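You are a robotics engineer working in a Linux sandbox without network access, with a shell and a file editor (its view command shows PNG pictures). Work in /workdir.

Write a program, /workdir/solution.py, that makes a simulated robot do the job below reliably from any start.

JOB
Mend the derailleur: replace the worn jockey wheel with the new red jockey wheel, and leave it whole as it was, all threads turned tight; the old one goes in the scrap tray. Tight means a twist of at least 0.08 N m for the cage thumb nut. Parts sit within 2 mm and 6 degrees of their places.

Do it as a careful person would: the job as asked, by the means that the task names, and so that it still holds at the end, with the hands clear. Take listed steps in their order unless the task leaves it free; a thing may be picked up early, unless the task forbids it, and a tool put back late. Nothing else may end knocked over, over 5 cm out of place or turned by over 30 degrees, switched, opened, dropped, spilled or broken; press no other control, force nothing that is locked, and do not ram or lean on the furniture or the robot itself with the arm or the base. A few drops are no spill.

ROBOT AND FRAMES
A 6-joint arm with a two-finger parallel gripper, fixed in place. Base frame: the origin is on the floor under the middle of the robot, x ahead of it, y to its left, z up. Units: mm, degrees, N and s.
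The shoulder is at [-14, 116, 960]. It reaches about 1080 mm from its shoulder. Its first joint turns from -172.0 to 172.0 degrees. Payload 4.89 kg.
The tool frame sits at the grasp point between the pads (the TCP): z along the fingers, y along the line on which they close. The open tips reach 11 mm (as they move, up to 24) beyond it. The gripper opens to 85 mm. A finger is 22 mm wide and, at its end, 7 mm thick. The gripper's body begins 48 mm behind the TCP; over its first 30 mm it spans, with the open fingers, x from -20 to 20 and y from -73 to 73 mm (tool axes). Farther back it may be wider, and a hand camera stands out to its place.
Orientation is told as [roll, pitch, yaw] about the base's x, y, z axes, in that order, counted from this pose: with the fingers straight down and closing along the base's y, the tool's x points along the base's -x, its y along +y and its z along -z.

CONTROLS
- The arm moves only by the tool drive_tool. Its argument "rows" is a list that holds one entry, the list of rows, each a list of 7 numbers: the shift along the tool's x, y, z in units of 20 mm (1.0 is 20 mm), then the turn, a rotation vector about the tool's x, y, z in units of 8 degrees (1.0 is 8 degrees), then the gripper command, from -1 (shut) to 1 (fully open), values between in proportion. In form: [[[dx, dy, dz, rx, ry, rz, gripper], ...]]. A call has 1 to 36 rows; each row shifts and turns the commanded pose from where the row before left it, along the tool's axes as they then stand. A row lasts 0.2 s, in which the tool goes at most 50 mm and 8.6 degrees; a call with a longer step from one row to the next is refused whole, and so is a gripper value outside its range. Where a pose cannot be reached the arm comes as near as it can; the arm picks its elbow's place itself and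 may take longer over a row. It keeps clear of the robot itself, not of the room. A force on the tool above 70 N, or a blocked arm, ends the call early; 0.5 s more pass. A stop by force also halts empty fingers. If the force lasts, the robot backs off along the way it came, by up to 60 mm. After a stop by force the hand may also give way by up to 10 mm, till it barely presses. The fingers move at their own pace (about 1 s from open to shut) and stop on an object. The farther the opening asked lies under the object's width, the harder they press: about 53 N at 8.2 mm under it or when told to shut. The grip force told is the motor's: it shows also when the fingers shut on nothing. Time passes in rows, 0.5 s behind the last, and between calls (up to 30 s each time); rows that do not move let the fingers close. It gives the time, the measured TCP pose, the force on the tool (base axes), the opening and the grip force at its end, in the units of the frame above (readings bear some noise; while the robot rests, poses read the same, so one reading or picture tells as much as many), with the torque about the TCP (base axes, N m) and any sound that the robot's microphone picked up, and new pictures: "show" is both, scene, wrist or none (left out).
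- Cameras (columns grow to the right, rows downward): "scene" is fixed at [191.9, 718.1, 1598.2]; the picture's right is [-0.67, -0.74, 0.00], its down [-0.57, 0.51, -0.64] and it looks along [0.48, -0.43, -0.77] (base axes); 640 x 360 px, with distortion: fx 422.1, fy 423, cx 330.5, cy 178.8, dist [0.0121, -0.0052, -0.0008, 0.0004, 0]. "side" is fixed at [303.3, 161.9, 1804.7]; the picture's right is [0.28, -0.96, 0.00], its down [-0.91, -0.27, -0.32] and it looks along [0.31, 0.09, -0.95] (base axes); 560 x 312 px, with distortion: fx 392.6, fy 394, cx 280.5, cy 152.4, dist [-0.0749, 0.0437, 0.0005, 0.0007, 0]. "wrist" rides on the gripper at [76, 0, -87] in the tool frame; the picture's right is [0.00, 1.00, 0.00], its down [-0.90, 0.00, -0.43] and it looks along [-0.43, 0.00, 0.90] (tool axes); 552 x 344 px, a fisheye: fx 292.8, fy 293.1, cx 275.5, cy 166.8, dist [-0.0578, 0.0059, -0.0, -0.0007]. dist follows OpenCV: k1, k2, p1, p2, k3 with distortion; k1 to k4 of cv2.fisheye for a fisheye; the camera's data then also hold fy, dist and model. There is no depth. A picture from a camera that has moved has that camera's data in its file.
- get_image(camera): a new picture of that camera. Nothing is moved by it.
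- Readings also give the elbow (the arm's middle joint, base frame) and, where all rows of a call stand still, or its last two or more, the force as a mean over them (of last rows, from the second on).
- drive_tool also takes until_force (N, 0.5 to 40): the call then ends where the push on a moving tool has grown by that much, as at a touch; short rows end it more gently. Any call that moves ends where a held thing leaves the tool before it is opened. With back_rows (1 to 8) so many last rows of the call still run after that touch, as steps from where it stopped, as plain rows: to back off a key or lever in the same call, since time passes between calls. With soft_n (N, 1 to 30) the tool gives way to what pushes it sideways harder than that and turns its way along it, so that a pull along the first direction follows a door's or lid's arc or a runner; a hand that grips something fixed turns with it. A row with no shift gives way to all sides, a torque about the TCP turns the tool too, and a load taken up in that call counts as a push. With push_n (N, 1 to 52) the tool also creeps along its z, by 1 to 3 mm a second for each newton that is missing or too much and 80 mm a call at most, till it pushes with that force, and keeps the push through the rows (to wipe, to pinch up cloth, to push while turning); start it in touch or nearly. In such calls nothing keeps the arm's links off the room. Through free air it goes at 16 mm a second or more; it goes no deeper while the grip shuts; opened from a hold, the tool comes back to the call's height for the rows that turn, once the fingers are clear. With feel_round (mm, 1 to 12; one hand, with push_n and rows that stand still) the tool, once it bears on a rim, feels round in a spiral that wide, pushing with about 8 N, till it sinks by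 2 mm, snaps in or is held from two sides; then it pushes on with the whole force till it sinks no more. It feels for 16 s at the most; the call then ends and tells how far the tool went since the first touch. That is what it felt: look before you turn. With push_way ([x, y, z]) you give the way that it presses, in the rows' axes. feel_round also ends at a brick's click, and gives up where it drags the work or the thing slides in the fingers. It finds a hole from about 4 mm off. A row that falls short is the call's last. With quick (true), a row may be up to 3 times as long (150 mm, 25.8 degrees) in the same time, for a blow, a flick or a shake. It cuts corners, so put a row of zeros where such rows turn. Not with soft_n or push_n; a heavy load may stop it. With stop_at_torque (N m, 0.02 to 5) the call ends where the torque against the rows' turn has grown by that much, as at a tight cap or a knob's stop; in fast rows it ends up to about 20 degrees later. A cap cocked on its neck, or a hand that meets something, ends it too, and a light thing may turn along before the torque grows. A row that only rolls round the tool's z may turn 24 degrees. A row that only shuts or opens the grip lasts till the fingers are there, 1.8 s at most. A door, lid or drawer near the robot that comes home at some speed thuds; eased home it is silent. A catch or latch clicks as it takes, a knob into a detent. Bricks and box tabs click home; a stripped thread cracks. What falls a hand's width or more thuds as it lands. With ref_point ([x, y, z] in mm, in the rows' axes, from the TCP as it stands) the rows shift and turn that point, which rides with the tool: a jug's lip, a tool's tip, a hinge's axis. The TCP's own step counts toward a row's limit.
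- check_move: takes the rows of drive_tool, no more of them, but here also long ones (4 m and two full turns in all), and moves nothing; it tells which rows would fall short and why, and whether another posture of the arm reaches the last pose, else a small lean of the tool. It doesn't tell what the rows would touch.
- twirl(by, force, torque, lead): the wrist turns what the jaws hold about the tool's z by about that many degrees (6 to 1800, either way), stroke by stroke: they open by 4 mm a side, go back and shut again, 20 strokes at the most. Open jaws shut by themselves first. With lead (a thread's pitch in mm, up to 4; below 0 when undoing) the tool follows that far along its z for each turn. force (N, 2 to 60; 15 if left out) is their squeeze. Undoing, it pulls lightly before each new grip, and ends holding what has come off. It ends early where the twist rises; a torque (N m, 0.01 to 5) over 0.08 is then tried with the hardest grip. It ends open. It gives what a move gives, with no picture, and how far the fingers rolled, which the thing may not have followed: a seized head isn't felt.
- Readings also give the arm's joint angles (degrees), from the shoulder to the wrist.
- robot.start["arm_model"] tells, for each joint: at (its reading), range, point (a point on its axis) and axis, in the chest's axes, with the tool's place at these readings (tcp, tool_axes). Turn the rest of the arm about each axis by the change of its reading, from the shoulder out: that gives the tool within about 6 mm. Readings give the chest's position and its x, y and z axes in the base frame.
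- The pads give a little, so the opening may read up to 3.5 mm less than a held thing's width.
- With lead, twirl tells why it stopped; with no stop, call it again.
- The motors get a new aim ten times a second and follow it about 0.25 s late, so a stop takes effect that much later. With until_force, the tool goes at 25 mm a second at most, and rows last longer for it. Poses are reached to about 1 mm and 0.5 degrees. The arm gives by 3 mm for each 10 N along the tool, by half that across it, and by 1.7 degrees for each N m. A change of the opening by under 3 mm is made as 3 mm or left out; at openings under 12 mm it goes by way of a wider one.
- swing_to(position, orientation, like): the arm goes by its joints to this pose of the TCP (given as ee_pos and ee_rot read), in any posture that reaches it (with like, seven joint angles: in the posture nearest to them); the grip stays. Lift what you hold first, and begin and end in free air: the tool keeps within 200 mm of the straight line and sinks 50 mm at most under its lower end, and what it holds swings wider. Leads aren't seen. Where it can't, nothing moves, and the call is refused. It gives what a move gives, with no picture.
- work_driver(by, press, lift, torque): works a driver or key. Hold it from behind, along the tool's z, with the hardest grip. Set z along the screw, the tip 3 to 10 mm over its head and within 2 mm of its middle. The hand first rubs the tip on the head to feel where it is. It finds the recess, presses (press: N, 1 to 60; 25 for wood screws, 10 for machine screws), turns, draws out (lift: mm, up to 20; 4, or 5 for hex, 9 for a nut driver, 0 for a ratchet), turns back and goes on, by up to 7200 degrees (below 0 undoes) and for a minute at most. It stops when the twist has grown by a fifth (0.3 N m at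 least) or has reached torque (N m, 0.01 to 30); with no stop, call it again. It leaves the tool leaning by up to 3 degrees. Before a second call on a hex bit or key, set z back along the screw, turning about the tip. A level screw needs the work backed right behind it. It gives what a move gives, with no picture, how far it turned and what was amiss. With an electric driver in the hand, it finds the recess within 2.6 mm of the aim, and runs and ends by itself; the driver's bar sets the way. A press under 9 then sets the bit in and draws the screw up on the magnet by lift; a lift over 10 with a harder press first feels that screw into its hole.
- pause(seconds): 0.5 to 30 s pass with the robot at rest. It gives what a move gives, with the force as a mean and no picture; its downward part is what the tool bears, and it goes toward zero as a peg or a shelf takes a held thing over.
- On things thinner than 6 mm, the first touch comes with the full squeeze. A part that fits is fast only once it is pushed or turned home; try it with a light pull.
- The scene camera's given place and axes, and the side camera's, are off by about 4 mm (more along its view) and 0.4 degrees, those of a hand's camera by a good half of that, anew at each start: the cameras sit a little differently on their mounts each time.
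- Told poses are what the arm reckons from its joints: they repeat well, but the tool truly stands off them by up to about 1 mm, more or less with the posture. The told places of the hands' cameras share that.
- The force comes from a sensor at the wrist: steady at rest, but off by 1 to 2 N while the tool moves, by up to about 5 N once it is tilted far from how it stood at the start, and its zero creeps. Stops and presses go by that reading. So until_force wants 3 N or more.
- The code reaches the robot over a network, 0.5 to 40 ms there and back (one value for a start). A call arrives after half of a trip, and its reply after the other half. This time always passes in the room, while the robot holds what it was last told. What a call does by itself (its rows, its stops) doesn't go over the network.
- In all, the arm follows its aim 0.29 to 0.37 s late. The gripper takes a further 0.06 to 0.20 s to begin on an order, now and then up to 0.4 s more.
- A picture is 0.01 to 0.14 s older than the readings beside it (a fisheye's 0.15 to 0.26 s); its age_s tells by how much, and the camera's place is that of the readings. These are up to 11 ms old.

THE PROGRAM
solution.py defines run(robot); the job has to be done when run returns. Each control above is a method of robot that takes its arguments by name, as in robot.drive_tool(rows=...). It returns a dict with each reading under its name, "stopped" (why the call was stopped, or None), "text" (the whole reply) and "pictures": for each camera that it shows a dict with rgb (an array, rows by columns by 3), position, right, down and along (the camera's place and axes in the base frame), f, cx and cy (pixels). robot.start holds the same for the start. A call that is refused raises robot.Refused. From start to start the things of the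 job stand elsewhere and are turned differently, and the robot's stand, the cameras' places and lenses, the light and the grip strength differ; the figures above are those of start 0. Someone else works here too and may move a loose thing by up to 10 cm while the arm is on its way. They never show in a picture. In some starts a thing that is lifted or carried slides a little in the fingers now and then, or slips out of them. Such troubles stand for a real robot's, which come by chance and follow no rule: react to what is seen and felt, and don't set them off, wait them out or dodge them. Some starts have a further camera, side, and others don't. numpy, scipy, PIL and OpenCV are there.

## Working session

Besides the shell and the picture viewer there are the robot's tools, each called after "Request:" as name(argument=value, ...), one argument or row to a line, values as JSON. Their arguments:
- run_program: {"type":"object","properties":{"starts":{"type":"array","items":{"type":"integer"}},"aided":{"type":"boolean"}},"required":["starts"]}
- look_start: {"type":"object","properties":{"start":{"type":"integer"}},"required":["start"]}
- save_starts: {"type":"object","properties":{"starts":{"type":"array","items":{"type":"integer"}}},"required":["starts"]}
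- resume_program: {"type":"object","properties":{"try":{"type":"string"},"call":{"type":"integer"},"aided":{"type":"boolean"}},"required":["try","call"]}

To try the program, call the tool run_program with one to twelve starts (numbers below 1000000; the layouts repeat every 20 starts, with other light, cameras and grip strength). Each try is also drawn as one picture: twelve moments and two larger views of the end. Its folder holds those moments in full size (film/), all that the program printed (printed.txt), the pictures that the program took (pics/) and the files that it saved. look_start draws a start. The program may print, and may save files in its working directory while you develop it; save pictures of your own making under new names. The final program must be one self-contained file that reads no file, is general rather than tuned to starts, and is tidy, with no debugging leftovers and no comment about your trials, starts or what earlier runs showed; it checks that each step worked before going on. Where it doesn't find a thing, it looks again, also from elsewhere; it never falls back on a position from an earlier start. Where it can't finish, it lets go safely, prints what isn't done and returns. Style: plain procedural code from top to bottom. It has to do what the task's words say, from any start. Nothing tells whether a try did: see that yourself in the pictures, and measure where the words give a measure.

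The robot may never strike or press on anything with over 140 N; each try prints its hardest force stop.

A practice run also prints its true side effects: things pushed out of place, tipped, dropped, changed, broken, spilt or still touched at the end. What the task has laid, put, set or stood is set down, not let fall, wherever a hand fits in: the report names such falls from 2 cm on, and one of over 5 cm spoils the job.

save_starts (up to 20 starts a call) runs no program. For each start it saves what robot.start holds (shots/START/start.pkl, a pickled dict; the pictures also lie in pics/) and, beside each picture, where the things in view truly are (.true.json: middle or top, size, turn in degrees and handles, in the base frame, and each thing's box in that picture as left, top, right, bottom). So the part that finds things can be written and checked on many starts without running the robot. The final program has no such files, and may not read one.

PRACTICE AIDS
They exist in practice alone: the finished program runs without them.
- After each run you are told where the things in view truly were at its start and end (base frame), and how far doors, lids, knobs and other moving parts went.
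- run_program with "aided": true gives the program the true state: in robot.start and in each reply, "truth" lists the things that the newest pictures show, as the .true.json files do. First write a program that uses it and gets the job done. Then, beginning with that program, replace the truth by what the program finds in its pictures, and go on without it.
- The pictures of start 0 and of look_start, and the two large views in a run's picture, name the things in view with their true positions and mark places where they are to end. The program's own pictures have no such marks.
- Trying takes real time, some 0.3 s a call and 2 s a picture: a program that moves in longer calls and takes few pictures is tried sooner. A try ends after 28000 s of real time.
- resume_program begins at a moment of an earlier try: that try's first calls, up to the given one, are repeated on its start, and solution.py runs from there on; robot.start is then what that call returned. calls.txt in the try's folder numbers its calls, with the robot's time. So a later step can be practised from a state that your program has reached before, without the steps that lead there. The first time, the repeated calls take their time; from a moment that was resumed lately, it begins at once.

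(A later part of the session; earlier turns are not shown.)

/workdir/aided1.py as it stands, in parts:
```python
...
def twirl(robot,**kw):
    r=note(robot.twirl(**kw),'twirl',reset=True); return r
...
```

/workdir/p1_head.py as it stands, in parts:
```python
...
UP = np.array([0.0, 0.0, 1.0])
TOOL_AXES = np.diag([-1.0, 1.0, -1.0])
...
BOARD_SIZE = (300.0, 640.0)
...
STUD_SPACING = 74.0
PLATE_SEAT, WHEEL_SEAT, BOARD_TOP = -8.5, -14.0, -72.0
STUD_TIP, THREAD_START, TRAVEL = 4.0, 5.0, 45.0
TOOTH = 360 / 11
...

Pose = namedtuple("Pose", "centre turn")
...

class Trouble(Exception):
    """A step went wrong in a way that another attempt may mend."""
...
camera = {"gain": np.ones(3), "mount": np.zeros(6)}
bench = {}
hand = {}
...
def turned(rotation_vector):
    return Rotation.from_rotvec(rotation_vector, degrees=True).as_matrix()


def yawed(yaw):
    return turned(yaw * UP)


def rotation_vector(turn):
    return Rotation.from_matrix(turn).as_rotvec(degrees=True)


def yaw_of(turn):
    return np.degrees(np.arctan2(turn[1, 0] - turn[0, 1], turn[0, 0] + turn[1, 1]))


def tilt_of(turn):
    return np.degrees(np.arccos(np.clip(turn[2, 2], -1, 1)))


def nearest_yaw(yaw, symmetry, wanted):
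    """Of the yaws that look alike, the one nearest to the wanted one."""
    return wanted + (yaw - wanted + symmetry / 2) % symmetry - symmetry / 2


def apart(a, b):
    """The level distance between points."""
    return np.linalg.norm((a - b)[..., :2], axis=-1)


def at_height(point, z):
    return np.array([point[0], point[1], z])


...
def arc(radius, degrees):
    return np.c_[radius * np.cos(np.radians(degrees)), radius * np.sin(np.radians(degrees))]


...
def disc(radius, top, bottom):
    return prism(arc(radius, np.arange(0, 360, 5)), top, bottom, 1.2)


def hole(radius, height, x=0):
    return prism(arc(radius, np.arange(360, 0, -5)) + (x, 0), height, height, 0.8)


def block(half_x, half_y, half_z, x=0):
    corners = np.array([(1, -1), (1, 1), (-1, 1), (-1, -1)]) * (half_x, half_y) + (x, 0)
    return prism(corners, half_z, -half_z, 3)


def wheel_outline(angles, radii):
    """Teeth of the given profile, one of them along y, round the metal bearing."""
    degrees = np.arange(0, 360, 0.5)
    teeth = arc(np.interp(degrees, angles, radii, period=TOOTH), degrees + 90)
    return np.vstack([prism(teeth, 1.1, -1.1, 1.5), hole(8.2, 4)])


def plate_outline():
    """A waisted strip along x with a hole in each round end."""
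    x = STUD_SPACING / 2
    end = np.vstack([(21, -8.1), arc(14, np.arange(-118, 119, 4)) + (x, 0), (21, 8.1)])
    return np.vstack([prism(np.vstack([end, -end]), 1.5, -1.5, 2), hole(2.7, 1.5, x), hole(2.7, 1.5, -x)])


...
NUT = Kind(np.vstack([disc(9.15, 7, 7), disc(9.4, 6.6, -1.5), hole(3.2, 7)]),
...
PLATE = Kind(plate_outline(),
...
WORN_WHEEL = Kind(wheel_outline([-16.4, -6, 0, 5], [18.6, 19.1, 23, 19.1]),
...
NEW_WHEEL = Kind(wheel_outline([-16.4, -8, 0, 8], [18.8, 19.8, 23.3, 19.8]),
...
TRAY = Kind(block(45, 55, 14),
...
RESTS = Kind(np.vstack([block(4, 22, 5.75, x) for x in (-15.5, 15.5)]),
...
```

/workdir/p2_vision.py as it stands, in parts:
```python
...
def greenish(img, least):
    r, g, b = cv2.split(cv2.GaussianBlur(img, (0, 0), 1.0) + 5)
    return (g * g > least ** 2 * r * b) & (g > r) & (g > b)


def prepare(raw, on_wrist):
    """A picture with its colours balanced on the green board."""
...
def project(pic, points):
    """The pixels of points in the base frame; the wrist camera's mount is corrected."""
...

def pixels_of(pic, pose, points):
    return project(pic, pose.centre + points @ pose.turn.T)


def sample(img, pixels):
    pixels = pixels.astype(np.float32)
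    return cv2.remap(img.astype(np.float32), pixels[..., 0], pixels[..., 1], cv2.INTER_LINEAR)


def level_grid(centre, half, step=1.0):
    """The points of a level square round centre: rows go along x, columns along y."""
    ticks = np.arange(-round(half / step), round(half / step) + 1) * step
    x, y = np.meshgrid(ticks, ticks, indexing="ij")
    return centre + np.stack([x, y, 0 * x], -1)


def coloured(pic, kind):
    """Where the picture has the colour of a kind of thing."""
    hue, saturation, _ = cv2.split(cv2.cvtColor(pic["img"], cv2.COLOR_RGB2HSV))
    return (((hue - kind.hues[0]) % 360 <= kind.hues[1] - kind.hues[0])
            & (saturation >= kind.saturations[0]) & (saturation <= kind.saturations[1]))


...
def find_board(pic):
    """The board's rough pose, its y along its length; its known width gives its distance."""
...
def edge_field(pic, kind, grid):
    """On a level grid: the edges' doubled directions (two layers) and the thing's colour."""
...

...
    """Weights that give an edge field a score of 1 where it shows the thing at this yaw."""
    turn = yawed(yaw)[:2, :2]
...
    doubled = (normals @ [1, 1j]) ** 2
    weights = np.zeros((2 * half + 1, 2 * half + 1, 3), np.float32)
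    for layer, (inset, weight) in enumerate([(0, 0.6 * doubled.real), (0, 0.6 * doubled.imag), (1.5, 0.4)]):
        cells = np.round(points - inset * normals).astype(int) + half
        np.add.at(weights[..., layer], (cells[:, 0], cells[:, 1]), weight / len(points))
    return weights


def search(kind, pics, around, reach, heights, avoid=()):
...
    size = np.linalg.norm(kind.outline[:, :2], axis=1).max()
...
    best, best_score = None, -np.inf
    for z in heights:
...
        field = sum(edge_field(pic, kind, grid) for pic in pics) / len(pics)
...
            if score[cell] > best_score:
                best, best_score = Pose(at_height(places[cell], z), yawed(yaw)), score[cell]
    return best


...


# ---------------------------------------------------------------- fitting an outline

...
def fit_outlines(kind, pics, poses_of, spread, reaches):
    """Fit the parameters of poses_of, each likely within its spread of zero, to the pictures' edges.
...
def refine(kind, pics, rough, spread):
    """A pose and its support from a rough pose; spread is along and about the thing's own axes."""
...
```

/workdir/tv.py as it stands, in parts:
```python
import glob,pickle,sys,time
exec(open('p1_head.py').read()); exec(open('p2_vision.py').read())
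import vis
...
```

```bash
cd /workdir && python3 - <<'E'
s=open('p2_vision.py').read()
a=s.index('def stencil'); b=s.index('# ---------------------------------------------------------------- fitting')
s=s[:a]+'''def stencil(kind, yaw, half, step):
    """Weights that give an edge field a score of 1 where it shows the thing at this yaw."""
    turn = yawed(yaw)[:2, :2]
    points, normals = kind.outline[:, :2] @ turn.T / step, kind.outline[:, 2:4] @ turn.T
    doubled = (normals @ [1, 1j]) ** 2
    weights = np.zeros((2 * half + 1, 2 * half + 1, 3), np.float32)
    for layer, (inset, weight) in enumerate([(0, 0.6 * doubled.real), (0, 0.6 * doubled.imag), (1.5, 0.4)]):
        cells = np.round(points - inset * normals).astype(int) + half
        np.add.at(weights[..., layer], (cells[:, 0], cells[:, 1]), weight / len(points))
    return weights


def search(kind, pics, around, reach, heights, avoid=()):
    """The level pose within reach that matches the pictures best, away from the places to avoid."""
    size = np.linalg.norm(kind.outline[:, :2], axis=1).max()
    step = max(1.0, size / 22)
    half, cells = int(size / step) + 2, int(reach / step)
    yaws = np.linspace(0, kind.symmetry, int(np.radians(kind.symmetry) * size / step / 2) + 1, endpoint=False)
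    stencils = [stencil(kind, yaw, half, step) for yaw in yaws]
    places = level_grid(around, cells * step, step)
    handicap = 0.0003 * apart(places, around) + sum(apart(places, other) < 14 for other in avoid)
    best, best_score = None, -np.inf
    for z in heights:
        grid = level_grid(at_height(around, z + kind.outline[0, 4]), (cells + half) * step, step)
        field = sum(edge_field(pic, kind, grid) for pic in pics) / len(pics)
        for yaw, weights in zip(yaws, stencils):
            score = cv2.matchTemplate(field, weights, cv2.TM_CCORR) - handicap
            cell = np.unravel_index(np.argmax(score), score.shape)
            if score[cell] > best_score:
                best, best_score = Pose(at_height(places[cell], z), yawed(yaw)), score[cell]
    return best


def colour_share(kind, pics, pose):
    """How much of the thing's rim has its colour."""
    rim = np.c_[kind.outline[:, :2] - 1.5 * kind.outline[:, 2:4], kind.outline[:, 4]]
    return np.mean([sample(coloured(pic, kind), pixels_of(pic, pose, rim)[None]) for pic in pics])


'''+s[b:]
old='''def pixels_of(pic, pose, points):
    return project(pic, pose.centre + points @ pose.turn.T)


'''
s=s.replace(old,'').replace('def sample(img',old+'def sample(img')
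open('p2_vision.py','w').write(s)
s=open('p1_head.py').read()
s=s.replace('''Kind = namedtuple("Kind", "outline symmetry height width hues saturations tint")''','''Kind = namedtuple("Kind", "outline symmetry height width grip_height hues saturations tint")''')
a=s.index('# Each is gripped')
s=s[:a]+'''# A part is gripped across its y, with the TCP at grip_height over its centre.
# The tint weighs red, green and blue so that the thing stands out.
NUT = Kind(np.vstack([disc(9.15, 7, 7), disc(9.4, 6.6, -1.5), hole(3.2, 7)]),
           symmetry=0, height=14, width=19, grip_height=20.5,
           hues=(198, 235), saturations=(0.5, 1), tint=(-0.7, -0.3, 1))
PLATE = Kind(plate_outline(),
             symmetry=180, height=3, width=16, grip_height=21.5,
             hues=(-60, 85), saturations=(0, 1), tint=None)
WORN_WHEEL = Kind(wheel_outline([-16.4, -6, 0, 5], [18.6, 19.1, 23, 19.1]),
                  symmetry=TOOTH, height=8, width=46, grip_height=17.7,
                  hues=(22, 42), saturations=(0.35, 0.72), tint=None)
NEW_WHEEL = Kind(wheel_outline([-16.4, -8, 0, 8], [18.8, 19.8, 23.3, 19.8]),
                 symmetry=TOOTH, height=8, width=46, grip_height=17.7,
                 hues=(-15, 18), saturations=(0.3, 1), tint=(1, -1, 0))
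TRAY = Kind(block(45, 55, 14),
            symmetry=180, height=28, width=110, grip_height=None,
            hues=(34, 58), saturations=(0.55, 1), tint=(0.7, 0.3, -1))
RESTS = Kind(np.vstack([block(4, 22, 5.75, x) for x in (-15.5, 15.5)]),
             symmetry=180, height=11.5, width=44, grip_height=None,
             hues=(28, 60), saturations=(0.25, 0.7), tint=(1, -0.7, 0))
'''
open('p1_head.py','w').write(s)
E
cat > p3_motion.py <<'E'


# ---------------------------------------------------------------- moving the hand

def tip_reach(opening):
    """How far the fingertips stand beyond the TCP; they swing on links as they close."""
    return np.sqrt(57.5 ** 2 - (opening / 2 - 5.7) ** 2) - 33


def note(reply, fresh_aim=False):
    """Keep a reply's readings. The arm's aim starts anew from them once a call has bent its way."""
    turn = Rotation.from_euler("xyz", reply["ee_rot"], degrees=True).as_matrix()
    hand.update(reply=reply, pose=Pose(np.array(reply["ee_pos"], float), turn))
    if fresh_aim or reply.get("stopped"):
        hand.update(aim=hand["pose"], readings=1)
    return reply


def check_hold(robot):
    """Raise Trouble if the part that should be in the fingers is not."""
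    part, reply = hand["part"], hand["reply"]
    if part and (reply["grasp_force"] < 5 or abs(reply["finger_gap"] - part["kind"].width) > 4.5):
        part["pose"] = held_pose()
        hand["part"] = None
        note(robot.pause(seconds=2))
        raise Trouble(f"the {part['name']} is not in the fingers")


def drive(robot, steps, **options):
    """Run steps (a shift in mm and a rotation vector, in the tool's axes). Tells whether they were stopped."""
    grip = np.clip(hand["opening"] / 42.5 - 1, -1, 1)
    rows = [[float(value) for value in (*step[:3] / 20, *step[3:] / 8, grip)] for step in np.array(steps)]
    for first in range(0, len(rows), 36):
        reply = note(robot.drive_tool(rows=[rows[first:first + 36]], **options), fresh_aim="push_n" in options)
        check_hold(robot)
        if reply["stopped"]:
            return True
    return False


def move(robot, position, turn=None, step=30, touch=None):
    """Go straight to a pose. With touch (N), tells whether a touch ended the move."""
    start = hand["aim"]
    turn = start.turn if turn is None else turn
    mid_range = hand["pose"].turn @ yawed(hand["reply"]["joint angles"][-1])
    first, last = rotation_vector(mid_range.T @ start.turn), rotation_vector(mid_range.T @ turn)
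    shift = position - start.centre
    count = int(max(np.linalg.norm(shift) / step, np.linalg.norm(last - first) / 8)) + 1
    frames = [mid_range @ turned(vector) @ TOOL_AXES for vector in np.linspace(first, last, count + 1)]
    steps = [np.r_[a.T @ shift / count, rotation_vector(a.T @ b)] for a, b in zip(frames, frames[1:])]
    hand["aim"] = Pose(position, turn)
    if touch:
        return drive(robot, steps, until_force=touch)
    if drive(robot, steps + [np.zeros(6)]) or np.linalg.norm(hand["pose"].centre - position) > 6:
        raise Trouble("the arm did not get to its aim")
    # The readings scatter round the aim that the arm keeps, so their mean tells it best.
    hand["readings"] = min(hand["readings"] + 1, 6)
    hand["aim"] = Pose(position + (hand["pose"].centre - position) / hand["readings"],
                       turn @ turned(rotation_vector(turn.T @ hand["pose"].turn) / hand["readings"]))
    return False


def set_opening(robot, opening):
    hand["opening"] = opening
    drive(robot, [np.zeros(6)])


def rise(robot):
    """Draw back along the fingers to the height at which the hand clears everything."""
    aim = hand["aim"]
    missing = bench["travel"] - aim.centre[2]
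    if missing > 2:
        way = aim.turn[:, 2] / aim.turn[2, 2]
        if move(robot, aim.centre + way * min(missing, 26), step=4, touch=12):
            raise Trouble("the hand is caught")
        move(robot, aim.centre + way * missing, step=20)


def travel(robot, point, turn, above=0):
    """Go over a point at the clear height, or that much above it."""
    rise(robot)
    move(robot, at_height(point, bench["travel"] + above), turn)


def approach(robot, position, slow, beyond=0):
    """Go along the fingers to a position or beyond it, the last stretch slowly. Tells whether it touched."""
    back = hand["aim"].turn[:, 2]
    if (hand["aim"].centre - position) @ back > slow + 1 and move(robot, position + slow * back, step=5, touch=5):
        return True
    return move(robot, position - beyond * back, step=1, touch=3)


def press(robot, force, steps=np.zeros((6, 6)), **options):
    """Push down with a steady force, standing still or going through steps."""
    drive(robot, steps, push_n=force, **options)


def feel_height(robot, point, turn, slow=4):
    """The height of the surface near a point, felt with the shut fingers."""
    hand["opening"] = 0
    travel(robot, point, turn)
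    set_opening(robot, 0)
    if not approach(robot, point + tip_reach(0) * UP, slow, beyond=slow):
        raise Trouble("the fingers felt nothing where a part should be")
    press(robot, 4)
    height = hand["pose"].centre[2] - tip_reach(0)
    rise(robot)
    return height


# ---------------------------------------------------------------- finding things

def snap(robot, name="wrist"):
    return prepare(robot.get_image(camera=name)["pictures"][name], name == "wrist")


def view_from(robot, point, above, yaw=0, sides=(-32, 32)):
    """Wrist pictures of a point from beside each other, with the hand kept over the board."""
    board = bench["board"]
    turn = board.turn @ yawed(yaw)
    limit = np.array([BOARD_SIZE[0] / 2 - 20, BOARD_SIZE[1] / 2 + 60, np.inf])
    local = np.clip((point + turn @ [35, 0, 0] - board.centre) @ board.turn, -limit - [100, 0, 0], limit)
    if not hand["part"]:
        rise(robot)
        hand["opening"] = 85
    pics = []
    for side in sides:
        travel(robot, board.centre + board.turn @ local + turn @ [0, side, 0], turn, above)
        pics.append(snap(robot))
    return pics


def resting_heights(kind, step):
    """Heights of a thing's centre, from the table beside the board up to the top of the derailleur."""
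    highest = 4 if kind.grip_height is None else 80
    return bench["board"].centre[2] + kind.height / 2 + np.arange(-12, highest, step)


def look_closely(robot, thing, guess, yaw, avoid):
    """The pose of a thing near a guess, or None."""
    kind = thing["kind"]
    for _ in range(3):
        pics = view_from(robot, guess, 0, yaw)
        pose = search(kind, pics, guess, 70, resting_heights(kind, 6), avoid)
        lean = 0.1 if kind.grip_height is None else 10
        pose, support = refine(kind, pics, pose, [4, 4, 4, lean, lean, 10])
        if tilt_of(pose.turn) < 60 / np.sqrt(np.ptp(kind.outline[:, 0]) * 4):
            pose, support = refine(kind, pics, Pose(pose.centre, yawed(yaw_of(pose.turn))), [2, 2, 2, 0.01, 0.01, 5])
        if support < 0.5 or colour_share(kind, pics, pose) < 0.4:
            return None
        if apart(pose.centre, guess) < 25:
            thing["pics"] = pics
            return pose if support > 0.6 else None
        guess = pose.centre
    return None


def locate(robot, thing):
    """Find a thing where it was last seen, else from farther off and from other sides."""
    kind, board = thing["kind"], bench["board"]
    last = thing["pose"]
    avoid = [other["pose"].centre for other in bench["nuts"] if kind is NUT and other is not thing]
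    lookouts = [(last.centre, 90, 0, 160), (board.centre, 190, 0, 400), (last.centre, 90, 70, 160),
                (last.centre, 90, -70, 160)] + [(board.centre + board.turn @ [0, y, 0], 130, 0, 240) for y in (-220, 220)]
    pose = look_closely(robot, thing, last.centre, 0, avoid)
    for point, above, yaw, reach in lookouts:
        if pose is None:
            pics = view_from(robot, point, above, yaw)
            guess = search(kind, pics, point, reach, resting_heights(kind, 12), avoid)
            pose = look_closely(robot, thing, guess.centre, yaw, avoid)
    if pose is None:
        raise Trouble(f"the {thing['name']} is not to be seen")
    if kind.symmetry:
        yaw = yaw_of(pose.turn)
        pose = Pose(pose.centre, pose.turn @ yawed(nearest_yaw(yaw, kind.symmetry, yaw_of(last.turn)) - yaw))
    thing["pose"] = pose
    return pose


def free_spot(robot, near, radius):
    """The point of the board nearest to near that has bare board all round it."""
    pic, = view_from(robot, near, 70, sides=[0])
    grid = level_grid(at_height(near, bench["board"].centre[2]), 250, 2)
    bare = sample(greenish(pic["img"], 1.2), project(pic, grid)) > 0.5
    room = 2 * cv2.distanceTransform(bare.astype(np.uint8), cv2.DIST_L2, 5)
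    cost = apart(grid, near) + 50 * np.maximum(radius - room, 0)
    return grid[np.unravel_index(np.argmin(cost), cost.shape)]


# ---------------------------------------------------------------- holding parts

def held_pose():
    """Where the held part is, from where it sits in the hand."""
    pose, held = hand["pose"], hand["held"]
    return Pose(pose.centre + pose.turn @ held.centre, pose.turn @ held.turn)


def keep_in_hand(part, pose):
    own = hand["pose"]
    hand.update(part=part, held=Pose((pose.centre - own.centre) @ own.turn, own.turn.T @ pose.turn))


def clutter(part, turn):
    """How unlike the ground round a part the places look where the fingers would go."""
    kind, pose = part["kind"], part["pose"]
    foot = Pose(pose.centre - kind.height / 2 * UP, turn)
    fingers = np.array([(x, side * (kind.width / 2 + y), 0) for x in range(-12, 13, 4)
                        for y in (5, 9, 13, 17, 25, 35) for side in (-1, 1)], float)
    ring = np.c_[arc(kind.width / 2 + 6, np.arange(0, 360, 10)), np.zeros(36)]
    total = 0
    for pic in part["pics"]:
        ground = np.median(sample(pic["img"], pixels_of(pic, foot, ring)[None])[0], axis=0)
        total += np.abs(sample(pic["img"], pixels_of(pic, foot, fingers)[None]) - ground).mean()
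    return total / len(part["pics"])


def grip_turn(part):
    """The hand's turn for a part: square to its sides or teeth, with room for the fingers."""
    kind, pose = part["kind"], part["pose"]
    period = {0: 15, TOOTH: TOOTH / 2, 180: 180}[kind.symmetry]
    on_stud = min(apart(pose.centre, stud) for stud in bench["studs"]) < 5
    wanted = yaw_of(bench["jig"].turn) + (20 if kind is PLATE else 0)
    own = yaw_of(pose.turn)
    count = int(90 / period)
    yaws = nearest_yaw(own, period, wanted) + period * np.arange(-count, count + 1)
    turns = [pose.turn @ yawed(yaw - own) for yaw in yaws]
    costs = [0.05 * abs(yaw - wanted) + (0 if on_stud else clutter(part, turn))
             + 30 * sum(abs(nearest_yaw(yaw, 180, blocked) - blocked) < 25 for blocked in part["blocked"])
             for yaw, turn in zip(yaws, turns)]
    return turns[np.argmin(costs)]


def pick(robot, part):
    """Grip a part where it has just been located, and lift it to the clear height."""
    kind, pose = part["kind"], part["pose"]
    turn = grip_turn(part)
    axis = turn[:, 2]
    position = pose.centre + kind.grip_height * axis
    hand["opening"] = kind.width + 12
    travel(robot, position + axis * (bench["travel"] - position[2]) / axis[2], turn)
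    set_opening(robot, kind.width + 12)
    if approach(robot, position, slow=kind.height / 2 + 8):
        if (hand["pose"].centre - position) @ axis > 2.5:
            part["blocked"].append(yaw_of(turn))
            raise Trouble(f"something is in the fingers' way to the {part['name']}")
        move(robot, hand["aim"].centre + axis * (tip_reach(kind.width) - tip_reach(hand["opening"])), step=1)
    set_opening(robot, kind.width - 6)
    keep_in_hand(part, pose)
    hand["held"].centre[1] = 0
    check_hold(robot)
    rise(robot)


def see_held(robot):
    """Measure where the part sits in the fingers, since it may have slid."""
    part, expected = hand["part"], held_pose()
    kind, pics = part["kind"], [snap(robot)]
    pose, support = refine(kind, pics, expected, [3, 3, 0.7, 2, 3, 5])
    if support < 0.7:
        axes = hand["pose"].turn
        for x in (-8, -4, 0, 4, 8):
            for pitch in (-24, -12, 0, 12, 24):
                rough = Pose(expected.centre + x * axes[:, 0], turned(pitch * axes[:, 1]) @ expected.turn)
                pose, support = max((pose, support), refine(kind, pics, rough, [3, 3, 3, 5, 10, 8]), key=lambda fit: fit[1])
    if support < 0.5:
        raise Trouble(f"the {part['name']} sits askew in the fingers")
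    keep_in_hand(part, pose)


def hand_pose_for(target):
    """The hand's pose that puts the held part at a level target pose."""
    held, kind = hand["held"], hand["part"]["kind"]
    yaw = yaw_of(target.turn) - yaw_of(held.turn)
    wanted = yaw_of(bench["jig"].turn) + (20 if kind is PLATE else 0)
    turn = yawed(nearest_yaw(yaw, kind.symmetry, wanted) if kind.symmetry else wanted)
    if tilt_of(held.turn) > 4:
        turn = turn @ yawed(yaw_of(held.turn)) @ held.turn.T
    return Pose(target.centre - turn @ held.centre, turn)


def lower(robot, target, slow, beyond):
    """Carry the held part over a target and lower it till it touches. Gives its height over the target."""
    for looked in (False, True):
        goal = hand_pose_for(target)
        travel(robot, goal.centre, goal.turn)
        if not looked:
            see_held(robot)
    if hand["aim"].centre[2] > goal.centre[2] + slow + 1 and move(robot, goal.centre + slow * UP, step=5, touch=5):
        return held_pose().centre[2] - target.centre[2]
    if not move(robot, goal.centre - beyond * UP, step=1, touch=3):
        raise Trouble(f"nothing is there to bear the {hand['part']['name']}")
    return held_pose().centre[2] - target.centre[2]


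def let_go(robot):
    part = hand["part"]
    part.update(pose=held_pose(), blocked=[])
    hand["part"] = None
    set_opening(robot, part["kind"].width + 10)


def set_down(robot, surface, turn):
    """Set the held part down on a point of a surface."""
    part = hand["part"]
    if lower(robot, Pose(surface + part["kind"].height / 2 * UP, turn), slow=8, beyond=8) > 5:
        raise Trouble(f"something lies where the {part['name']} was to go")
    let_go(robot)
    rise(robot)
E
cat > p4_job.py <<'E'


# ---------------------------------------------------------------- the steps of the job

def new_thing(name, kind, pose):
    return {"name": name, "kind": kind, "pose": pose, "blocked": []}


def find_bench(robot):
    """Find the board from afar, then look down on it."""
    board = None
    for name in list(robot.start["pictures"]):
        board = board or find_board(snap(robot, name))
    for yaw in (0, 45, -45):
        if board is None:
            move(robot, at_height(hand["aim"].centre, robot.start["ee_pos"][2] + 120), yawed(yaw))
            board = find_board(snap(robot))
    if board is None:
        raise Trouble("the board is not to be seen")
    hand["opening"] = 85
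    move(robot, at_height(board.centre - board.turn @ [25, 0, 0], max(board.centre[2] + 310, hand["aim"].centre[2])), board.turn)
    board = find_board(snap(robot)) or board
    bench.update(board=board, travel=board.centre[2] - BOARD_TOP + TRAVEL + 15)


def fit_studs(pics, centre, turn):
    """Fit the pair of nuts and the wrist camera's mount together; the nuts' height is taken as given."""
    def poses_of(v):
        camera["mount"] = v[3:]
        line = turn @ yawed(v[2])
        return [Pose(centre + [v[0], v[1], 0] + line @ [0, side * STUD_SPACING / 2, 0], line) for side in (-1, 1)]

    fitted, support = fit_outlines(NUT, pics, poses_of, [10, 10, 5, 3, 3, 4, 0.3, 0.3, 0.3], (16, 12, 8, 5, 3, 2, 2))
    if support < 0.6:
        camera["mount"] = np.zeros(6)
        raise Trouble("the thumb nuts do not show clearly")
    first, second = poses_of(fitted)
    return Pose((first.centre + second.centre) / 2, first.turn)


def measure_derailleur(robot):
    """Find the studs by their nuts, learn the camera's mount on them, and feel the heights to restore."""
    find_bench(robot)
    board = bench["board"]
    overview = view_from(robot, board.centre - board.turn @ [40, 0, 0], 150, sides=(-60, 60))
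    nuts = []
    for _ in range(2):
        rough = search(NUT, overview, board.centre, 140, board.centre[2] - BOARD_TOP + np.arange(-24, 25, 6), nuts)
        nuts.append(refine(NUT, overview, rough, [4, 4, 8, 0.01, 0.01, 0.01])[0].centre)
    line = nuts[1] - nuts[0]
    if abs(np.linalg.norm(line) - STUD_SPACING) > 8:
        raise Trouble("the two thumb nuts are not to be seen")
    yaw = nearest_yaw(np.degrees(np.arctan2(-line[0], line[1])), 180, yaw_of(board.turn))
    jig = Pose((nuts[0] + nuts[1]) / 2, yawed(yaw))
    pics = list(overview)
    for yaw, ahead in ((-90, 0), (0, 20), (90, 0)):
        travel(robot, jig.centre + jig.turn @ [ahead, 0, 0], jig.turn @ yawed(yaw))
        pics.append(snap(robot))
    jig = fit_studs(pics, *jig)
    arm = jig.turn @ [0, STUD_SPACING / 2, 0]
    top = feel_height(robot, jig.centre + arm + NUT.height / 2 * UP, jig.turn, slow=12)
    jig = fit_studs(pics, at_height(jig.centre, top - NUT.height / 2), jig.turn)
    arm = jig.turn @ [0, STUD_SPACING / 2, 0]
    studs = [jig.centre - arm, jig.centre + arm]
    studs.sort(key=lambda stud: -max(colour_share(WORN_WHEEL, pics, Pose(stud + WHEEL_SEAT * UP, yawed(yaw)))
                                     for yaw in range(0, 33, 4)))
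    board = Pose(at_height(board.centre, jig.centre[2] + BOARD_TOP), board.turn)
    bench.update(jig=jig, studs=studs, board=board, travel=jig.centre[2] + TRAVEL,
                 nuts=[new_thing("thumb nut", NUT, Pose(stud, jig.turn)) for stud in studs],
                 plate=new_thing("cage plate", PLATE, plate_seat(jig)),
                 worn=new_thing("worn wheel", WORN_WHEEL, Pose(studs[0] + WHEEL_SEAT * UP, jig.turn @ yawed(180))))
    for key, name, kind in (("new", "new wheel", NEW_WHEEL), ("tray", "scrap tray", TRAY), ("rests", "plate's rests", RESTS)):
        bench[key] = new_thing(name, kind, search(kind, overview, board.centre, 340, resting_heights(kind, 6)[2:5]))


def plate_seat(jig):
    return Pose(jig.centre + PLATE_SEAT * UP, jig.turn @ yawed(90))


def twirl_nut(robot, stud, lift, **options):
    """Centre the open fingers on a nut that is lift above its seat, and twirl it. Gives the reply's text."""
    position = stud + (lift + NUT.grip_height) * UP
    move(robot, position, bench["jig"].turn, step=2)
    return note(robot.twirl(**options), fresh_aim=True)["text"]


def undo_nut(robot, nut, stud):
    """Twirl a nut off its stud and lift it."""
    hand["opening"] = NUT.width + 11
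    travel(robot, stud, bench["jig"].turn)
    lift = np.clip(nut["pose"].centre[2] - stud[2], 0, THREAD_START)
    if approach(robot, stud + (lift + NUT.grip_height) * UP, slow=12):
        raise Trouble("something is in the fingers' way to the thumb nut")
    for force in (30, 30, 30, 40, 60, 60, 60):
        if "come off" in twirl_nut(robot, stud, lift, by=-1800, force=force, lead=-THREAD_PITCH):
            set_opening(robot, NUT.width - 6)
            keep_in_hand(nut, Pose(stud + THREAD_START * UP, hand["pose"].turn))
            check_hold(robot)
            rise(robot)
            return
        lift = min(lift + 2.2 * THREAD_PITCH, THREAD_START)
    raise Trouble("a thumb nut does not come off")


def take_off_nut(robot, nut, stud):
    jig = bench["jig"]
    spot = free_spot(robot, stud - jig.turn @ [115, 0, 0], 35)
    pose = locate(robot, nut)
    if apart(pose.centre, stud) < 4:
        undo_nut(robot, nut, stud)
    else:
        pick(robot, nut)
    set_down(robot, spot, jig.turn)


def take_off_plate(robot):
    plate, rests = bench["plate"], locate(robot, bench["rests"])
    locate(robot, plate)
    pick(robot, plate)
    set_down(robot, rests.centre + RESTS.height / 2 * UP, rests.turn)


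def in_tray(pose):
    tray = bench["tray"]["pose"]
    return np.all(np.abs((pose.centre - tray.centre) @ tray.turn) < [28, 38, 10])


def scrap_worn_wheel(robot):
    worn, tray = bench["worn"], bench["tray"]
    locate(robot, tray)
    if not in_tray(locate(robot, worn)):
        bench.setdefault("wheel turn", worn["pose"].turn)
        pick(robot, worn)
        pose = locate(robot, tray)
        set_down(robot, at_height(pose.centre, bench["board"].centre[2] + TRAY_FLOOR), pose.turn @ hand["held"].turn)
        if not in_tray(locate(robot, worn)):
            raise Trouble("the worn wheel is not in the tray")


def thread_on(robot, target, slack):
    """Lower the held part over the studs to its target, feeling for the holes where it catches."""
    part = hand["part"]
    on_tips = bench["jig"].centre[2] + STUD_TIP + part["kind"].height / 2 - target.centre[2]
    left = lower(robot, target, slow=on_tips + 4, beyond=5)
    if on_tips - 3 < left < on_tips + 4:
        press(robot, 5, np.zeros((3, 6)), feel_round=3)
        left = held_pose().centre[2] - target.centre[2]
    if left > on_tips - 3:
        raise Trouble(f"the {part['name']} does not go onto the stud")
    for radius in (0.8, 1.3):
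        if left > slack:
            circle = np.vstack([(0, 0), arc(radius, np.arange(0, 361, 30)), (0, 0)])
            press(robot, 4, np.c_[np.diff(circle, axis=0), np.zeros((len(circle) - 1, 4))])
            left = held_pose().centre[2] - target.centre[2]
    let_go(robot)


def fit_new_wheel(robot):
    wheel = bench["new"]
    seat = Pose(bench["studs"][0] + WHEEL_SEAT * UP, bench["wheel turn"])
    locate(robot, wheel)
    pick(robot, wheel)
    thread_on(robot, seat, slack=1.5)
    if np.linalg.norm(locate(robot, wheel).centre - seat.centre) > 2.5:
        raise Trouble("the new wheel is not on its seat")


def fit_plate(robot):
    plate, seat = bench["plate"], plate_seat(bench["jig"])
    locate(robot, plate)
    pick(robot, plate)
    thread_on(robot, seat, slack=0.5)
    top = seat.centre + PLATE.height / 2 * UP
    for end in (-18, 18):
        if abs(feel_height(robot, top + seat.turn @ [end, 0, 0], seat.turn) - top[2]) > 1.0:
            raise Trouble("the cage plate is not on its seat")


def fit_nut(robot, nut, stud):
    jig = bench["jig"]
    if apart(locate(robot, nut).centre, stud) < 4:
        undo_nut(robot, nut, stud)
    else:
        pick(robot, nut)
    thread_on(robot, Pose(stud + THREAD_START * UP, jig.turn), slack=2.5)
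    lift = THREAD_START
    for _ in range(6):
        if "rose to the torque" in twirl_nut(robot, stud, lift, by=1800, force=20, lead=THREAD_PITCH, torque=NUT_TORQUE):
            break
        lift = max(lift - 2.2 * THREAD_PITCH, 0)
    else:
        raise Trouble("a thumb nut does not come tight")
    hand["opening"] = NUT.width + 11
    rise(robot)
    top = stud + NUT.height / 2 * UP
    if abs(feel_height(robot, top, jig.turn) - top[2]) > 1.0:
        raise Trouble("a thumb nut is tight short of its seat")
    nut["pose"] = Pose(stud, jig.turn)


def free_hand(robot):
    """Set a held part down on the bare board, and draw the hand back."""
    if hand["part"]:
        rise(robot)
        size = np.ptp(hand["part"]["kind"].outline[:, 0])
        spot = free_spot(robot, hand["pose"].centre - bench["board"].turn @ [60, 0, 0], size / 2 + 20)
        travel(robot, spot, bench["board"].turn)
        approach(robot, spot + 20 * UP, slow=20, beyond=5)
        let_go(robot)
    if "travel" in bench:
        rise(robot)


def attempt(robot, step, *arguments):
    """Do a step, and start it afresh after trouble. Tells whether it worked."""
    for _ in range(ATTEMPTS):
        try:
            free_hand(robot)
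            step(robot, *arguments)
            return True
        except (Trouble, robot.Refused) as trouble:
            print(f"Trouble: {trouble}.")
    return False


def clear_away(robot):
    move(robot, at_height(hand["aim"].centre, max(hand["aim"].centre[2], bench.get("travel", 0) + 100)))


def run(robot):
    hand.update(part=None, opening=85)
    note(robot.start, fresh_aim=True)
    undone = ["find the derailleur"]
    if attempt(robot, measure_derailleur):
        pairs = list(zip(bench["nuts"], bench["studs"]))
        steps = [*(("take off a thumb nut", take_off_nut, *pair) for pair in pairs),
                 ("take off the cage plate", take_off_plate),
                 ("put the worn wheel in the scrap tray", scrap_worn_wheel),
                 ("fit the new wheel", fit_new_wheel),
                 ("fit the cage plate", fit_plate),
                 *(("screw a thumb nut tight", fit_nut, *pair) for pair in pairs),
                 ("see that the worn wheel lies in the tray", scrap_worn_wheel)]
        while steps and attempt(robot, *steps[0][1:]):
            steps.pop(0)
        undone = [step[0] for step in steps]
    attempt(robot, clear_away)
    print("Not done: " + "; ".join(undone) + "." if undone else "The derailleur is mended.")
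E
python3 - <<'E'
s=open('/workdir/p1_head.py').read()
s=s.replace("TOOTH = 360 / 11\n","TOOTH = 360 / 11\nTHREAD_PITCH = 0.8\nTRAY_FLOOR = 4.0\nNUT_TORQUE = 0.15\nATTEMPTS = 6\n")
open('/workdir/p1_head.py','w').write(s)
E
cat > p9_dev.py <<'E'


# ---- dev only: logging
import pickle as _pk, time as _tm
_L=open('log.txt','w'); _S={'n':0,'truth':[],'calls':0}
def _log(*a): print(*a,file=_L,flush=True)
def _f(x,n=1): return '('+' '.join(f'{v:.{n}f}' for v in np.ravel(x))+')'
def _p(p): return _f(p.centre)+_f(Rotation.from_matrix(p.turn).as_euler('xyz',degrees=True)) if isinstance(p,Pose) else str(p)
_NAMES={id(NUT):'nut',id(PLATE):'plate',id(WORN_WHEEL):'worn',id(NEW_WHEEL):'red j',id(TRAY):'tray',id(RESTS):'rests'}
def _true(kind,c):
    ts=[t for t in _S['truth'] or [] if _NAMES[id(kind)] in t['name'] and 'centre' in t]
    if not ts: return ''
    t=min(ts,key=lambda t:np.linalg.norm(np.array(t['centre'])-c)); return f"TRUE {_f(t['centre'],0)} y{t['yaw']} t{t['tilt']}"
_STD=('clock','ee_pos','ee_rot','wrist_force','ft_torque','finger_gap','grasp_force','joint angles','elbow','chest position','chest axes','mean force',"joints allow a turn about the tool's z of")
class _Proxy:
    def __init__(s,r): s._r=r; s.start=r.start; s.Refused=r.Refused
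    def __getattr__(s,name):
        def call(**k):
            r=getattr(s._r,name)(**k); _S['calls']+=1
            if name=='get_image':
                _S['truth']=r.get('truth'); _S['n']+=1
                p=dict(r['pictures'][k['camera']]); p.update(truth=r.get('truth'),mount=camera['mount'].copy(),ee=tuple(hand['pose']),gap=hand['reply']['finger_gap'],held=tuple(hand['held']) if hand['part'] else None)
                _pk.dump(p,open(f"snap_{_S['n']:03d}_.pkl",'wb')); _log(f"      #{_S['calls']} pic {_S['n']}")
            else:
                ex=[l[:200] for l in r['text'].split('\n') if l.split(':')[0] not in _STD and not l.startswith('truth')]
                _log(f"      #{_S['calls']}",name[:5],{a:b for a,b in k.items() if a!='rows'} or '','t',r['clock'],_f(r['ee_pos']),_f(r['ee_rot']),'F',_f(r.get('mean force',r['wrist_force'])),'Tz',r['ft_torque'][2],'gap',r['finger_gap'],r['grasp_force'],' | '.join(ex).replace('stopped: the force on the tool changed by as much as was asked','TOUCH'))
            return r
        return call
def _wrap(name,fmt,pre=None):
    f=globals()[name]
    def g(*a,**k):
        if pre: _log(pre(*a,**k))
        try: r=f(*a,**k)
        except Trouble as t:
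            if pre: _log('TROUBLE',t)
            raise
        if fmt: _log(fmt(r,*a,**k))
        return r
    globals()[name]=g
_wrap('refine',lambda r,k,pics,*a:f"     refine {_NAMES[id(k)]} {_p(r[0])} sup {r[1]:.2f} col {colour_share(k,pics,r[0]):.2f}")
_wrap('locate',lambda r,ro,t:f"  LOCATE {t['name']} {_p(r)} {_true(t['kind'],r.centre)}")
_wrap('see_held',lambda r,ro:f"  HELD {hand['part']['name']} {_p(hand['held'])} world {_p(held_pose())} {_true(hand['part']['kind'],held_pose().centre)}")
_wrap('fit_studs',lambda r,*a:f"  STUDS {_p(r)} mount {_f(camera['mount'],2)} {_true(PLATE,r.centre)}")
_wrap('feel_height',lambda r,ro,p,*a,**k:f"  FEEL {r:.2f} diff {r-p[2]:.2f}")
_wrap('lower',lambda r,*a,**k:f"  LOWER left {r:.1f}")
_wrap('press',lambda r,*a,**k:f"   PRESS {'' if not hand['part'] else _p(held_pose())}")
_wrap('free_spot',lambda r,*a,**k:f"  SPOT {_f(r)}")
for _n in ('measure_derailleur','take_off_nut','take_off_plate','scrap_worn_wheel','fit_new_wheel','fit_plate','fit_nut'):
    _wrap(_n,None,lambda *a,_n=_n:f"STEP {_n} call {_S['calls']} t {hand['reply']['clock']}")
_run=run
def run(robot): _run(_Proxy(robot)); _log('END',hand['reply']['clock'])
E
cat > build.sh <<'E'
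#!/bin/sh
cd /workdir; cat p1_head.py p2_vision.py p3_motion.py p4_job.py "$@" > solution.py; python3 -c "import solution" ; rm -f log.txt; wc -l solution.py
E
chmod +x build.sh; ./build.sh p9_dev.py
```

```text
941 solution.py
```

Request:
run_program(
  starts=[7],
  aided=true,
)

```text
start 7: the program ran to its end; ended at 1423 s after 490 calls; force stops 0; side effects: none; picture: runs/010_start7/film.png
truly, at the start (base frame, mm): black jockey wheel middle [630.0, 387.0, 810.0], turned -90.0 degrees; red jockey wheel middle [625.0, 550.0, 768.0], turned -90.0 degrees; cage plate middle [630.0, 350.0, 815.0], turned -90.0 degrees; cage thumb nut middle [630.0, 387.0, 824.0], turned -90.0 degrees; cage thumb nut middle [630.0, 313.0, 824.0], turned -90.0 degrees; worn jockey wheel middle [630.0, 313.0, 810.0], turned -90.0 degrees; scrap top [635.0, 125.0, 756.0], turned -90.0 degrees; derailleur in its jig middle [630.0, 350.0, 790.0], turned -90.0 degrees; derailleur board middle [615.0, 350.0, 754.0], turned -90.0 degrees; scrap tray middle [635.0, 125.0, 766.0], turned -90.0 degrees
truly, at the end (base frame, mm): black jockey wheel middle [630.0, 386.0, 810.0], turned -90.0 degrees; red jockey wheel middle [631.0, 312.0, 810.0], turned -90.0 degrees; cage plate middle [631.0, 349.0, 815.0], turned -90.0 degrees; cage thumb nut middle [514.0, 387.0, 759.0], turned -112.0 degrees; cage thumb nut middle [585.0, 306.0, 775.0], turned -90.0 degrees; worn jockey wheel middle [636.0, 124.0, 760.0], turned -91.0 degrees; scrap top [635.0, 125.0, 756.0], turned -90.0 degrees; derailleur in its jig middle [630.0, 350.0, 790.0], turned -90.0 degrees; derailleur board middle [615.0, 350.0, 754.0], turned -90.0 degrees; scrap tray middle [635.0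, 125.0, 766.0], turned -90.0 degrees; carton leaflet middle [939.0, 580.0, 873.0], turned -90.0 degrees
Trouble: the cage plate is not in the fingers.
Trouble: a thumb nut does not come tight.
Trouble: the thumb nut is not to be seen.
Trouble: the thumb nut is not to be seen.
Trouble: the thumb nut is not to be seen.
Trouble: the thumb nut is not to be seen.
Trouble: the thumb nut is not to be seen.
Not done: screw a thumb nut tight; screw a thumb nut tight; see that the worn wheel lies in the tray.
```

```bash
cd /workdir && grep -v "^      #" runs/010_start7/log.txt | cut -c1-170 | head -110
```

```text
STEP measure_derailleur call 0 t 0.0
     refine nut (625.3 310.0 825.5)(0.0 -0.0 0.0) sup 0.81 col 0.96
     refine nut (625.9 384.2 824.9)(0.0 -0.0 0.0) sup 0.83 col 0.95
  STUDS (630.2 349.8 825.2)(0.0 0.0 -0.2) mount (1.70 1.53 3.03 -0.46 0.18 -0.00) TRUE (630 350 815) y-90.0 t0
   PRESS 
  FEEL 830.88 diff -1.30
  STUDS (630.2 349.8 823.9)(0.0 0.0 -0.1) mount (1.70 0.95 4.21 -0.46 0.18 -0.02) TRUE (630 350 815) y-90.0 t0
STEP take_off_nut call 20 t 31.9
  SPOT (515.1 313.1 751.9)
     refine nut (630.5 313.2 823.2)(5.8 -1.0 -0.1) sup 0.85 col 1.00
     refine nut (630.5 312.6 823.1)(0.0 0.0 -0.0) sup 0.83 col 1.00
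  LOCATE thumb nut (630.5 312.6 823.1)(0.0 0.0 -0.0) TRUE (630 313 824) y-90.0 t0
     refine nut (514.7 312.5 843.1)(0.4 -2.0 -0.0) sup 0.19 col 1.00
     refine nut (509.4 315.5 843.8)(-0.4 -14.8 -0.1) sup 0.16 col 0.43
     refine nut (508.7 315.5 844.0)(0.3 -6.7 -0.0) sup 0.20 col 0.44
     refine nut (508.5 315.4 843.8)(-0.8 0.1 -0.0) sup 0.21 col 0.47
     refine nut (508.2 315.5 844.2)(-0.7 6.3 0.1) sup 0.20 col 0.51
     refine nut (509.2 314.5 843.6)(3.5 19.8 -0.1) sup 0.24 col 0.76
     refine nut (510.8 314.2 841.9)(-0.1 -17.9 -0.0) sup 0.15 col 0.43
     refine nut (509.9 314.2 842.4)(0.3 -11.4 -0.0) sup 0.16 col 0.43
     refine nut (511.1 314.4 841.3)(4.8 18.1 0.8) sup 0.28 col 0.79
     refine nut (510.5 314.5 842.1)(4.7 18.8 0.3) sup 0.29 col 0.78
     refine nut (511.6 313.3 843.5)(-0.3 35.8 0.0) sup 0.24 col 0.94
     refine nut (515.4 312.5 851.5)(1.2 -32.6 -0.2) sup 0.59 col 1.00
     refine nut (515.4 312.3 851.1)(-1.4 -28.0 0.2) sup 0.57 col 1.00
     refine nut (515.6 312.3 850.7)(-1.2 -26.6 0.3) sup 0.56 col 1.00
     refine nut (517.4 312.2 847.1)(0.9 -0.0 -0.1) sup 0.94 col 1.00
     refine nut (517.4 312.2 847.2)(0.9 0.0 -0.2) sup 0.95 col 1.00
     refine nut (515.8 312.3 850.5)(-1.5 -27.2 0.0) sup 0.55 col 1.00
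     refine nut (517.8 312.2 846.7)(0.7 -0.9 0.1) sup 0.96 col 1.00
     refine nut (517.7 312.2 846.8)(0.9 -0.8 -0.0) sup 0.96 col 1.00
     refine nut (517.7 312.2 846.8)(0.9 -0.5 -0.1) sup 0.95 col 1.00
     refine nut (517.7 312.2 846.8)(1.0 -0.3 -0.2) sup 0.95 col 1.00
     refine nut (518.2 312.2 846.3)(0.9 -1.6 0.1) sup 0.96 col 1.00
     refine nut (518.2 312.2 846.3)(0.6 -1.4 0.0) sup 0.96 col 1.00
     refine nut (518.2 312.2 846.3)(0.7 -1.3 -0.0) sup 0.96 col 1.00
     refine nut (527.7 311.8 836.7)(0.7 23.3 0.1) sup 0.62 col 0.99
     refine nut (527.5 311.8 837.0)(1.5 23.8 0.0) sup 0.61 col 0.99
  HELD thumb nut (1.9 -0.1 -22.0)(0.6 -1.0 0.1) world (517.8 312.2 846.7)(0.7 -0.9 0.1) TRUE (516 312 848) y-113.0 t1
  LOWER left -1.3
STEP take_off_nut call 46 t 272.8
  SPOT (515.3 387.1 751.9)
     refine nut (630.7 387.6 823.6)(6.1 -2.1 -0.1) sup 0.86 col 1.00
     refine nut (630.6 387.0 823.5)(0.0 -0.0 -0.0) sup 0.84 col 1.00
  LOCATE thumb nut (630.6 387.0 823.5)(0.0 -0.0 -0.0) TRUE (630 387 824) y-90.0 t0
     refine nut (514.5 387.0 843.5)(0.0 -1.7 0.1) sup 0.16 col 1.00
     refine nut (508.6 384.3 844.3)(-0.1 -13.1 0.2) sup 0.16 col 0.43
     refine nut (508.2 384.6 844.5)(0.2 -8.0 0.1) sup 0.17 col 0.44
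     refine nut (507.6 384.8 844.7)(0.1 -2.8 0.1) sup 0.20 col 0.45
     refine nut (507.4 387.5 844.5)(-0.2 4.1 0.1) sup 0.11 col 0.49
     refine nut (508.4 385.0 844.8)(-3.6 20.5 0.1) sup 0.25 col 0.79
     refine nut (510.5 389.2 842.7)(-0.6 -19.4 0.2) sup 0.13 col 0.42
     refine nut (509.5 387.4 842.3)(-0.2 -9.2 0.1) sup 0.11 col 0.45
     refine nut (510.2 386.8 842.5)(1.7 19.2 0.4) sup 0.25 col 0.89
     refine nut (510.6 389.3 842.1)(3.5 18.0 0.2) sup 0.27 col 0.77
     refine nut (512.1 387.0 843.1)(-0.7 36.9 -0.1) sup 0.19 col 1.00
     refine nut (515.4 387.2 851.2)(0.5 -31.8 0.2) sup 0.57 col 1.00
     refine nut (515.2 387.1 851.3)(-1.6 -28.7 0.4) sup 0.53 col 1.00
     refine nut (515.6 387.0 850.8)(-2.1 -27.0 0.7) sup 0.53 col 1.00
     refine nut (517.4 386.9 847.2)(-0.2 -0.6 0.1) sup 0.94 col 1.00
     refine nut (517.4 386.9 847.2)(0.0 -0.5 0.1) sup 0.95 col 1.00
     refine nut (515.6 387.0 850.9)(-1.8 -28.2 0.3) sup 0.54 col 1.00
     refine nut (518.0 386.9 846.6)(-0.0 -1.4 0.1) sup 0.95 col 1.00
     refine nut (517.9 386.9 846.7)(-0.2 -1.2 0.1) sup 0.95 col 1.00
     refine nut (517.7 386.9 846.9)(0.1 -0.9 0.1) sup 0.94 col 1.00
     refine nut (517.7 386.9 846.9)(0.0 -0.8 0.1) sup 0.95 col 1.00
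     refine nut (518.4 386.8 846.2)(-0.1 -1.9 0.1) sup 0.93 col 1.00
     refine nut (518.4 386.9 846.2)(0.0 -1.8 0.1) sup 0.93 col 1.00
     refine nut (518.3 386.9 846.3)(0.1 -1.7 0.1) sup 0.94 col 1.00
     refine nut (527.4 386.4 837.3)(0.1 23.5 0.1) sup 0.63 col 1.00
     refine nut (527.4 386.4 837.4)(0.1 23.8 0.0) sup 0.63 col 1.00
  HELD thumb nut (2.1 -0.4 -21.4)(0.2 -0.5 -0.0) world (517.4 386.9 847.2)(0.0 -0.5 0.1) TRUE (516 387 849) y-112.0 t0
  LOWER left -1.4
STEP take_off_plate call 72 t 509.1
     refine rests (535.0 550.3 759.9)(-0.0 0.0 89.6) sup 0.72 col 0.98
     refine rests (535.0 550.3 760.0)(-0.0 -0.0 89.8) sup 0.74 col 0.98
  LOCATE plate's rests (535.0 550.3 760.0)(-0.0 -0.0 89.8) 
     refine plate (630.2 349.8 816.8)(3.0 -0.4 90.0) sup 0.83 col 0.75
  LOCATE cage plate (630.2 349.8 816.8)(3.0 -0.4 90.0) TRUE (630 350 815) y-90.0 t0
     refine plate (535.7 550.8 846.3)(-0.6 0.1 89.6) sup 0.77 col 0.97
  HELD cage plate (0.8 -0.5 -21.9)(-0.6 0.4 -0.2) world (535.7 550.8 846.3)(-0.6 0.1 89.6) TRUE (535 550 846) y-90.0 t3
  LOWER left -0.7
STEP scrap_worn_wheel call 95 t 548.7
     refine tray (635.3 124.9 765.6)(0.0 -0.0 -0.1) sup 0.91 col 0.90
     refine tray (635.3 124.9 765.7)(0.0 -0.0 -0.1) sup 0.91 col 0.90
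  LOCATE scrap tray (635.3 124.9 765.7)(0.0 -0.0 -0.1) TRUE (635 125 766) y-90.0 t0
     refine worn (629.9 313.0 811.5)(0.6 -0.8 16.6) sup 0.91 col 0.93
     refine worn (629.9 313.0 811.5)(0.0 -0.0 16.5) sup 0.91 col 0.93
  LOCATE worn wheel (629.9 313.0 811.5)(-0.0 0.0 -179.9) TRUE (630 312 810) y-90.0 t0
     refine tray (635.1 125.0 766.1)(0.0 -0.0 -0.2) sup 0.91 col 0.90
     refine tray (635.1 125.0 766.2)(0.0 -0.0 -0.2) sup 0.91 col 0.90
  LOCATE scrap tray (635.1 125.0 766.2)(0.0 -0.0 -0.2) TRUE (635 125 766) y-90.0 t0
     refine worn (635.5 125.2 851.0)(-0.4 -0.4 179.9) sup 0.94 col 0.90
  HELD worn wheel (-0.2 0.3 -18.2)(-0.4 -0.3 -180.0) world (635.5 125.2 851.0)(-0.4 -0.4 179.9) TRUE (635 125 850) y-90.0 t0
  LOWER left 1.5
     refine worn (636.4 125.0 759.9)(0.3 -2.0 16.0) sup 0.93 col 0.91
     refine worn (636.4 125.0 760.0)(0.0 -0.0 15.8) sup 0.93 col 0.92
  LOCATE worn wheel (636.4 125.0 760.0)(-0.0 0.0 179.5) TRUE (636 124 760) y-91.0 t0
STEP fit_new_wheel call 126 t 593.9
     refine red j (625.1 550.3 768.6)(0.6 0.5 16.2) sup 1.00 col 1.00
     refine red j (625.1 550.3 768.6)(0.0 0.0 16.2) sup 1.00 col 1.00
  LOCATE new wheel (625.1 550.3 768.6)(0.0 0.0 16.2) TRUE (625 549 768) y-90.0 t0
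     refine red j (629.6 312.7 851.6)(0.7 0.3 16.5) sup 0.97 col 0.99
  HELD new wheel (-0.1 0.1 -17.7)(0.8 0.2 16.6) world (629.6 312.7 851.6)(0.7 0.3 16.5) TRUE (630 312 851) y-90.0 t0
  LOWER left 0.7
     refine red j (630.3 312.7 810.6)(0.4 -0.9 16.4) sup 1.00 col 1.00
     refine red j (630.3 312.7 810.6)(0.0 -0.0 16.3) sup 0.99 col 1.00
  LOCATE new wheel (630.3 312.7 810.6)(0.0 -0.0 16.3) TRUE (630 312 810) y-90.0 t0
STEP fit_plate call 149 t 634.7
     refine plate (535.0 550.2 766.4)(5.4 -0.4 89.7) sup 0.95 col 0.99
```

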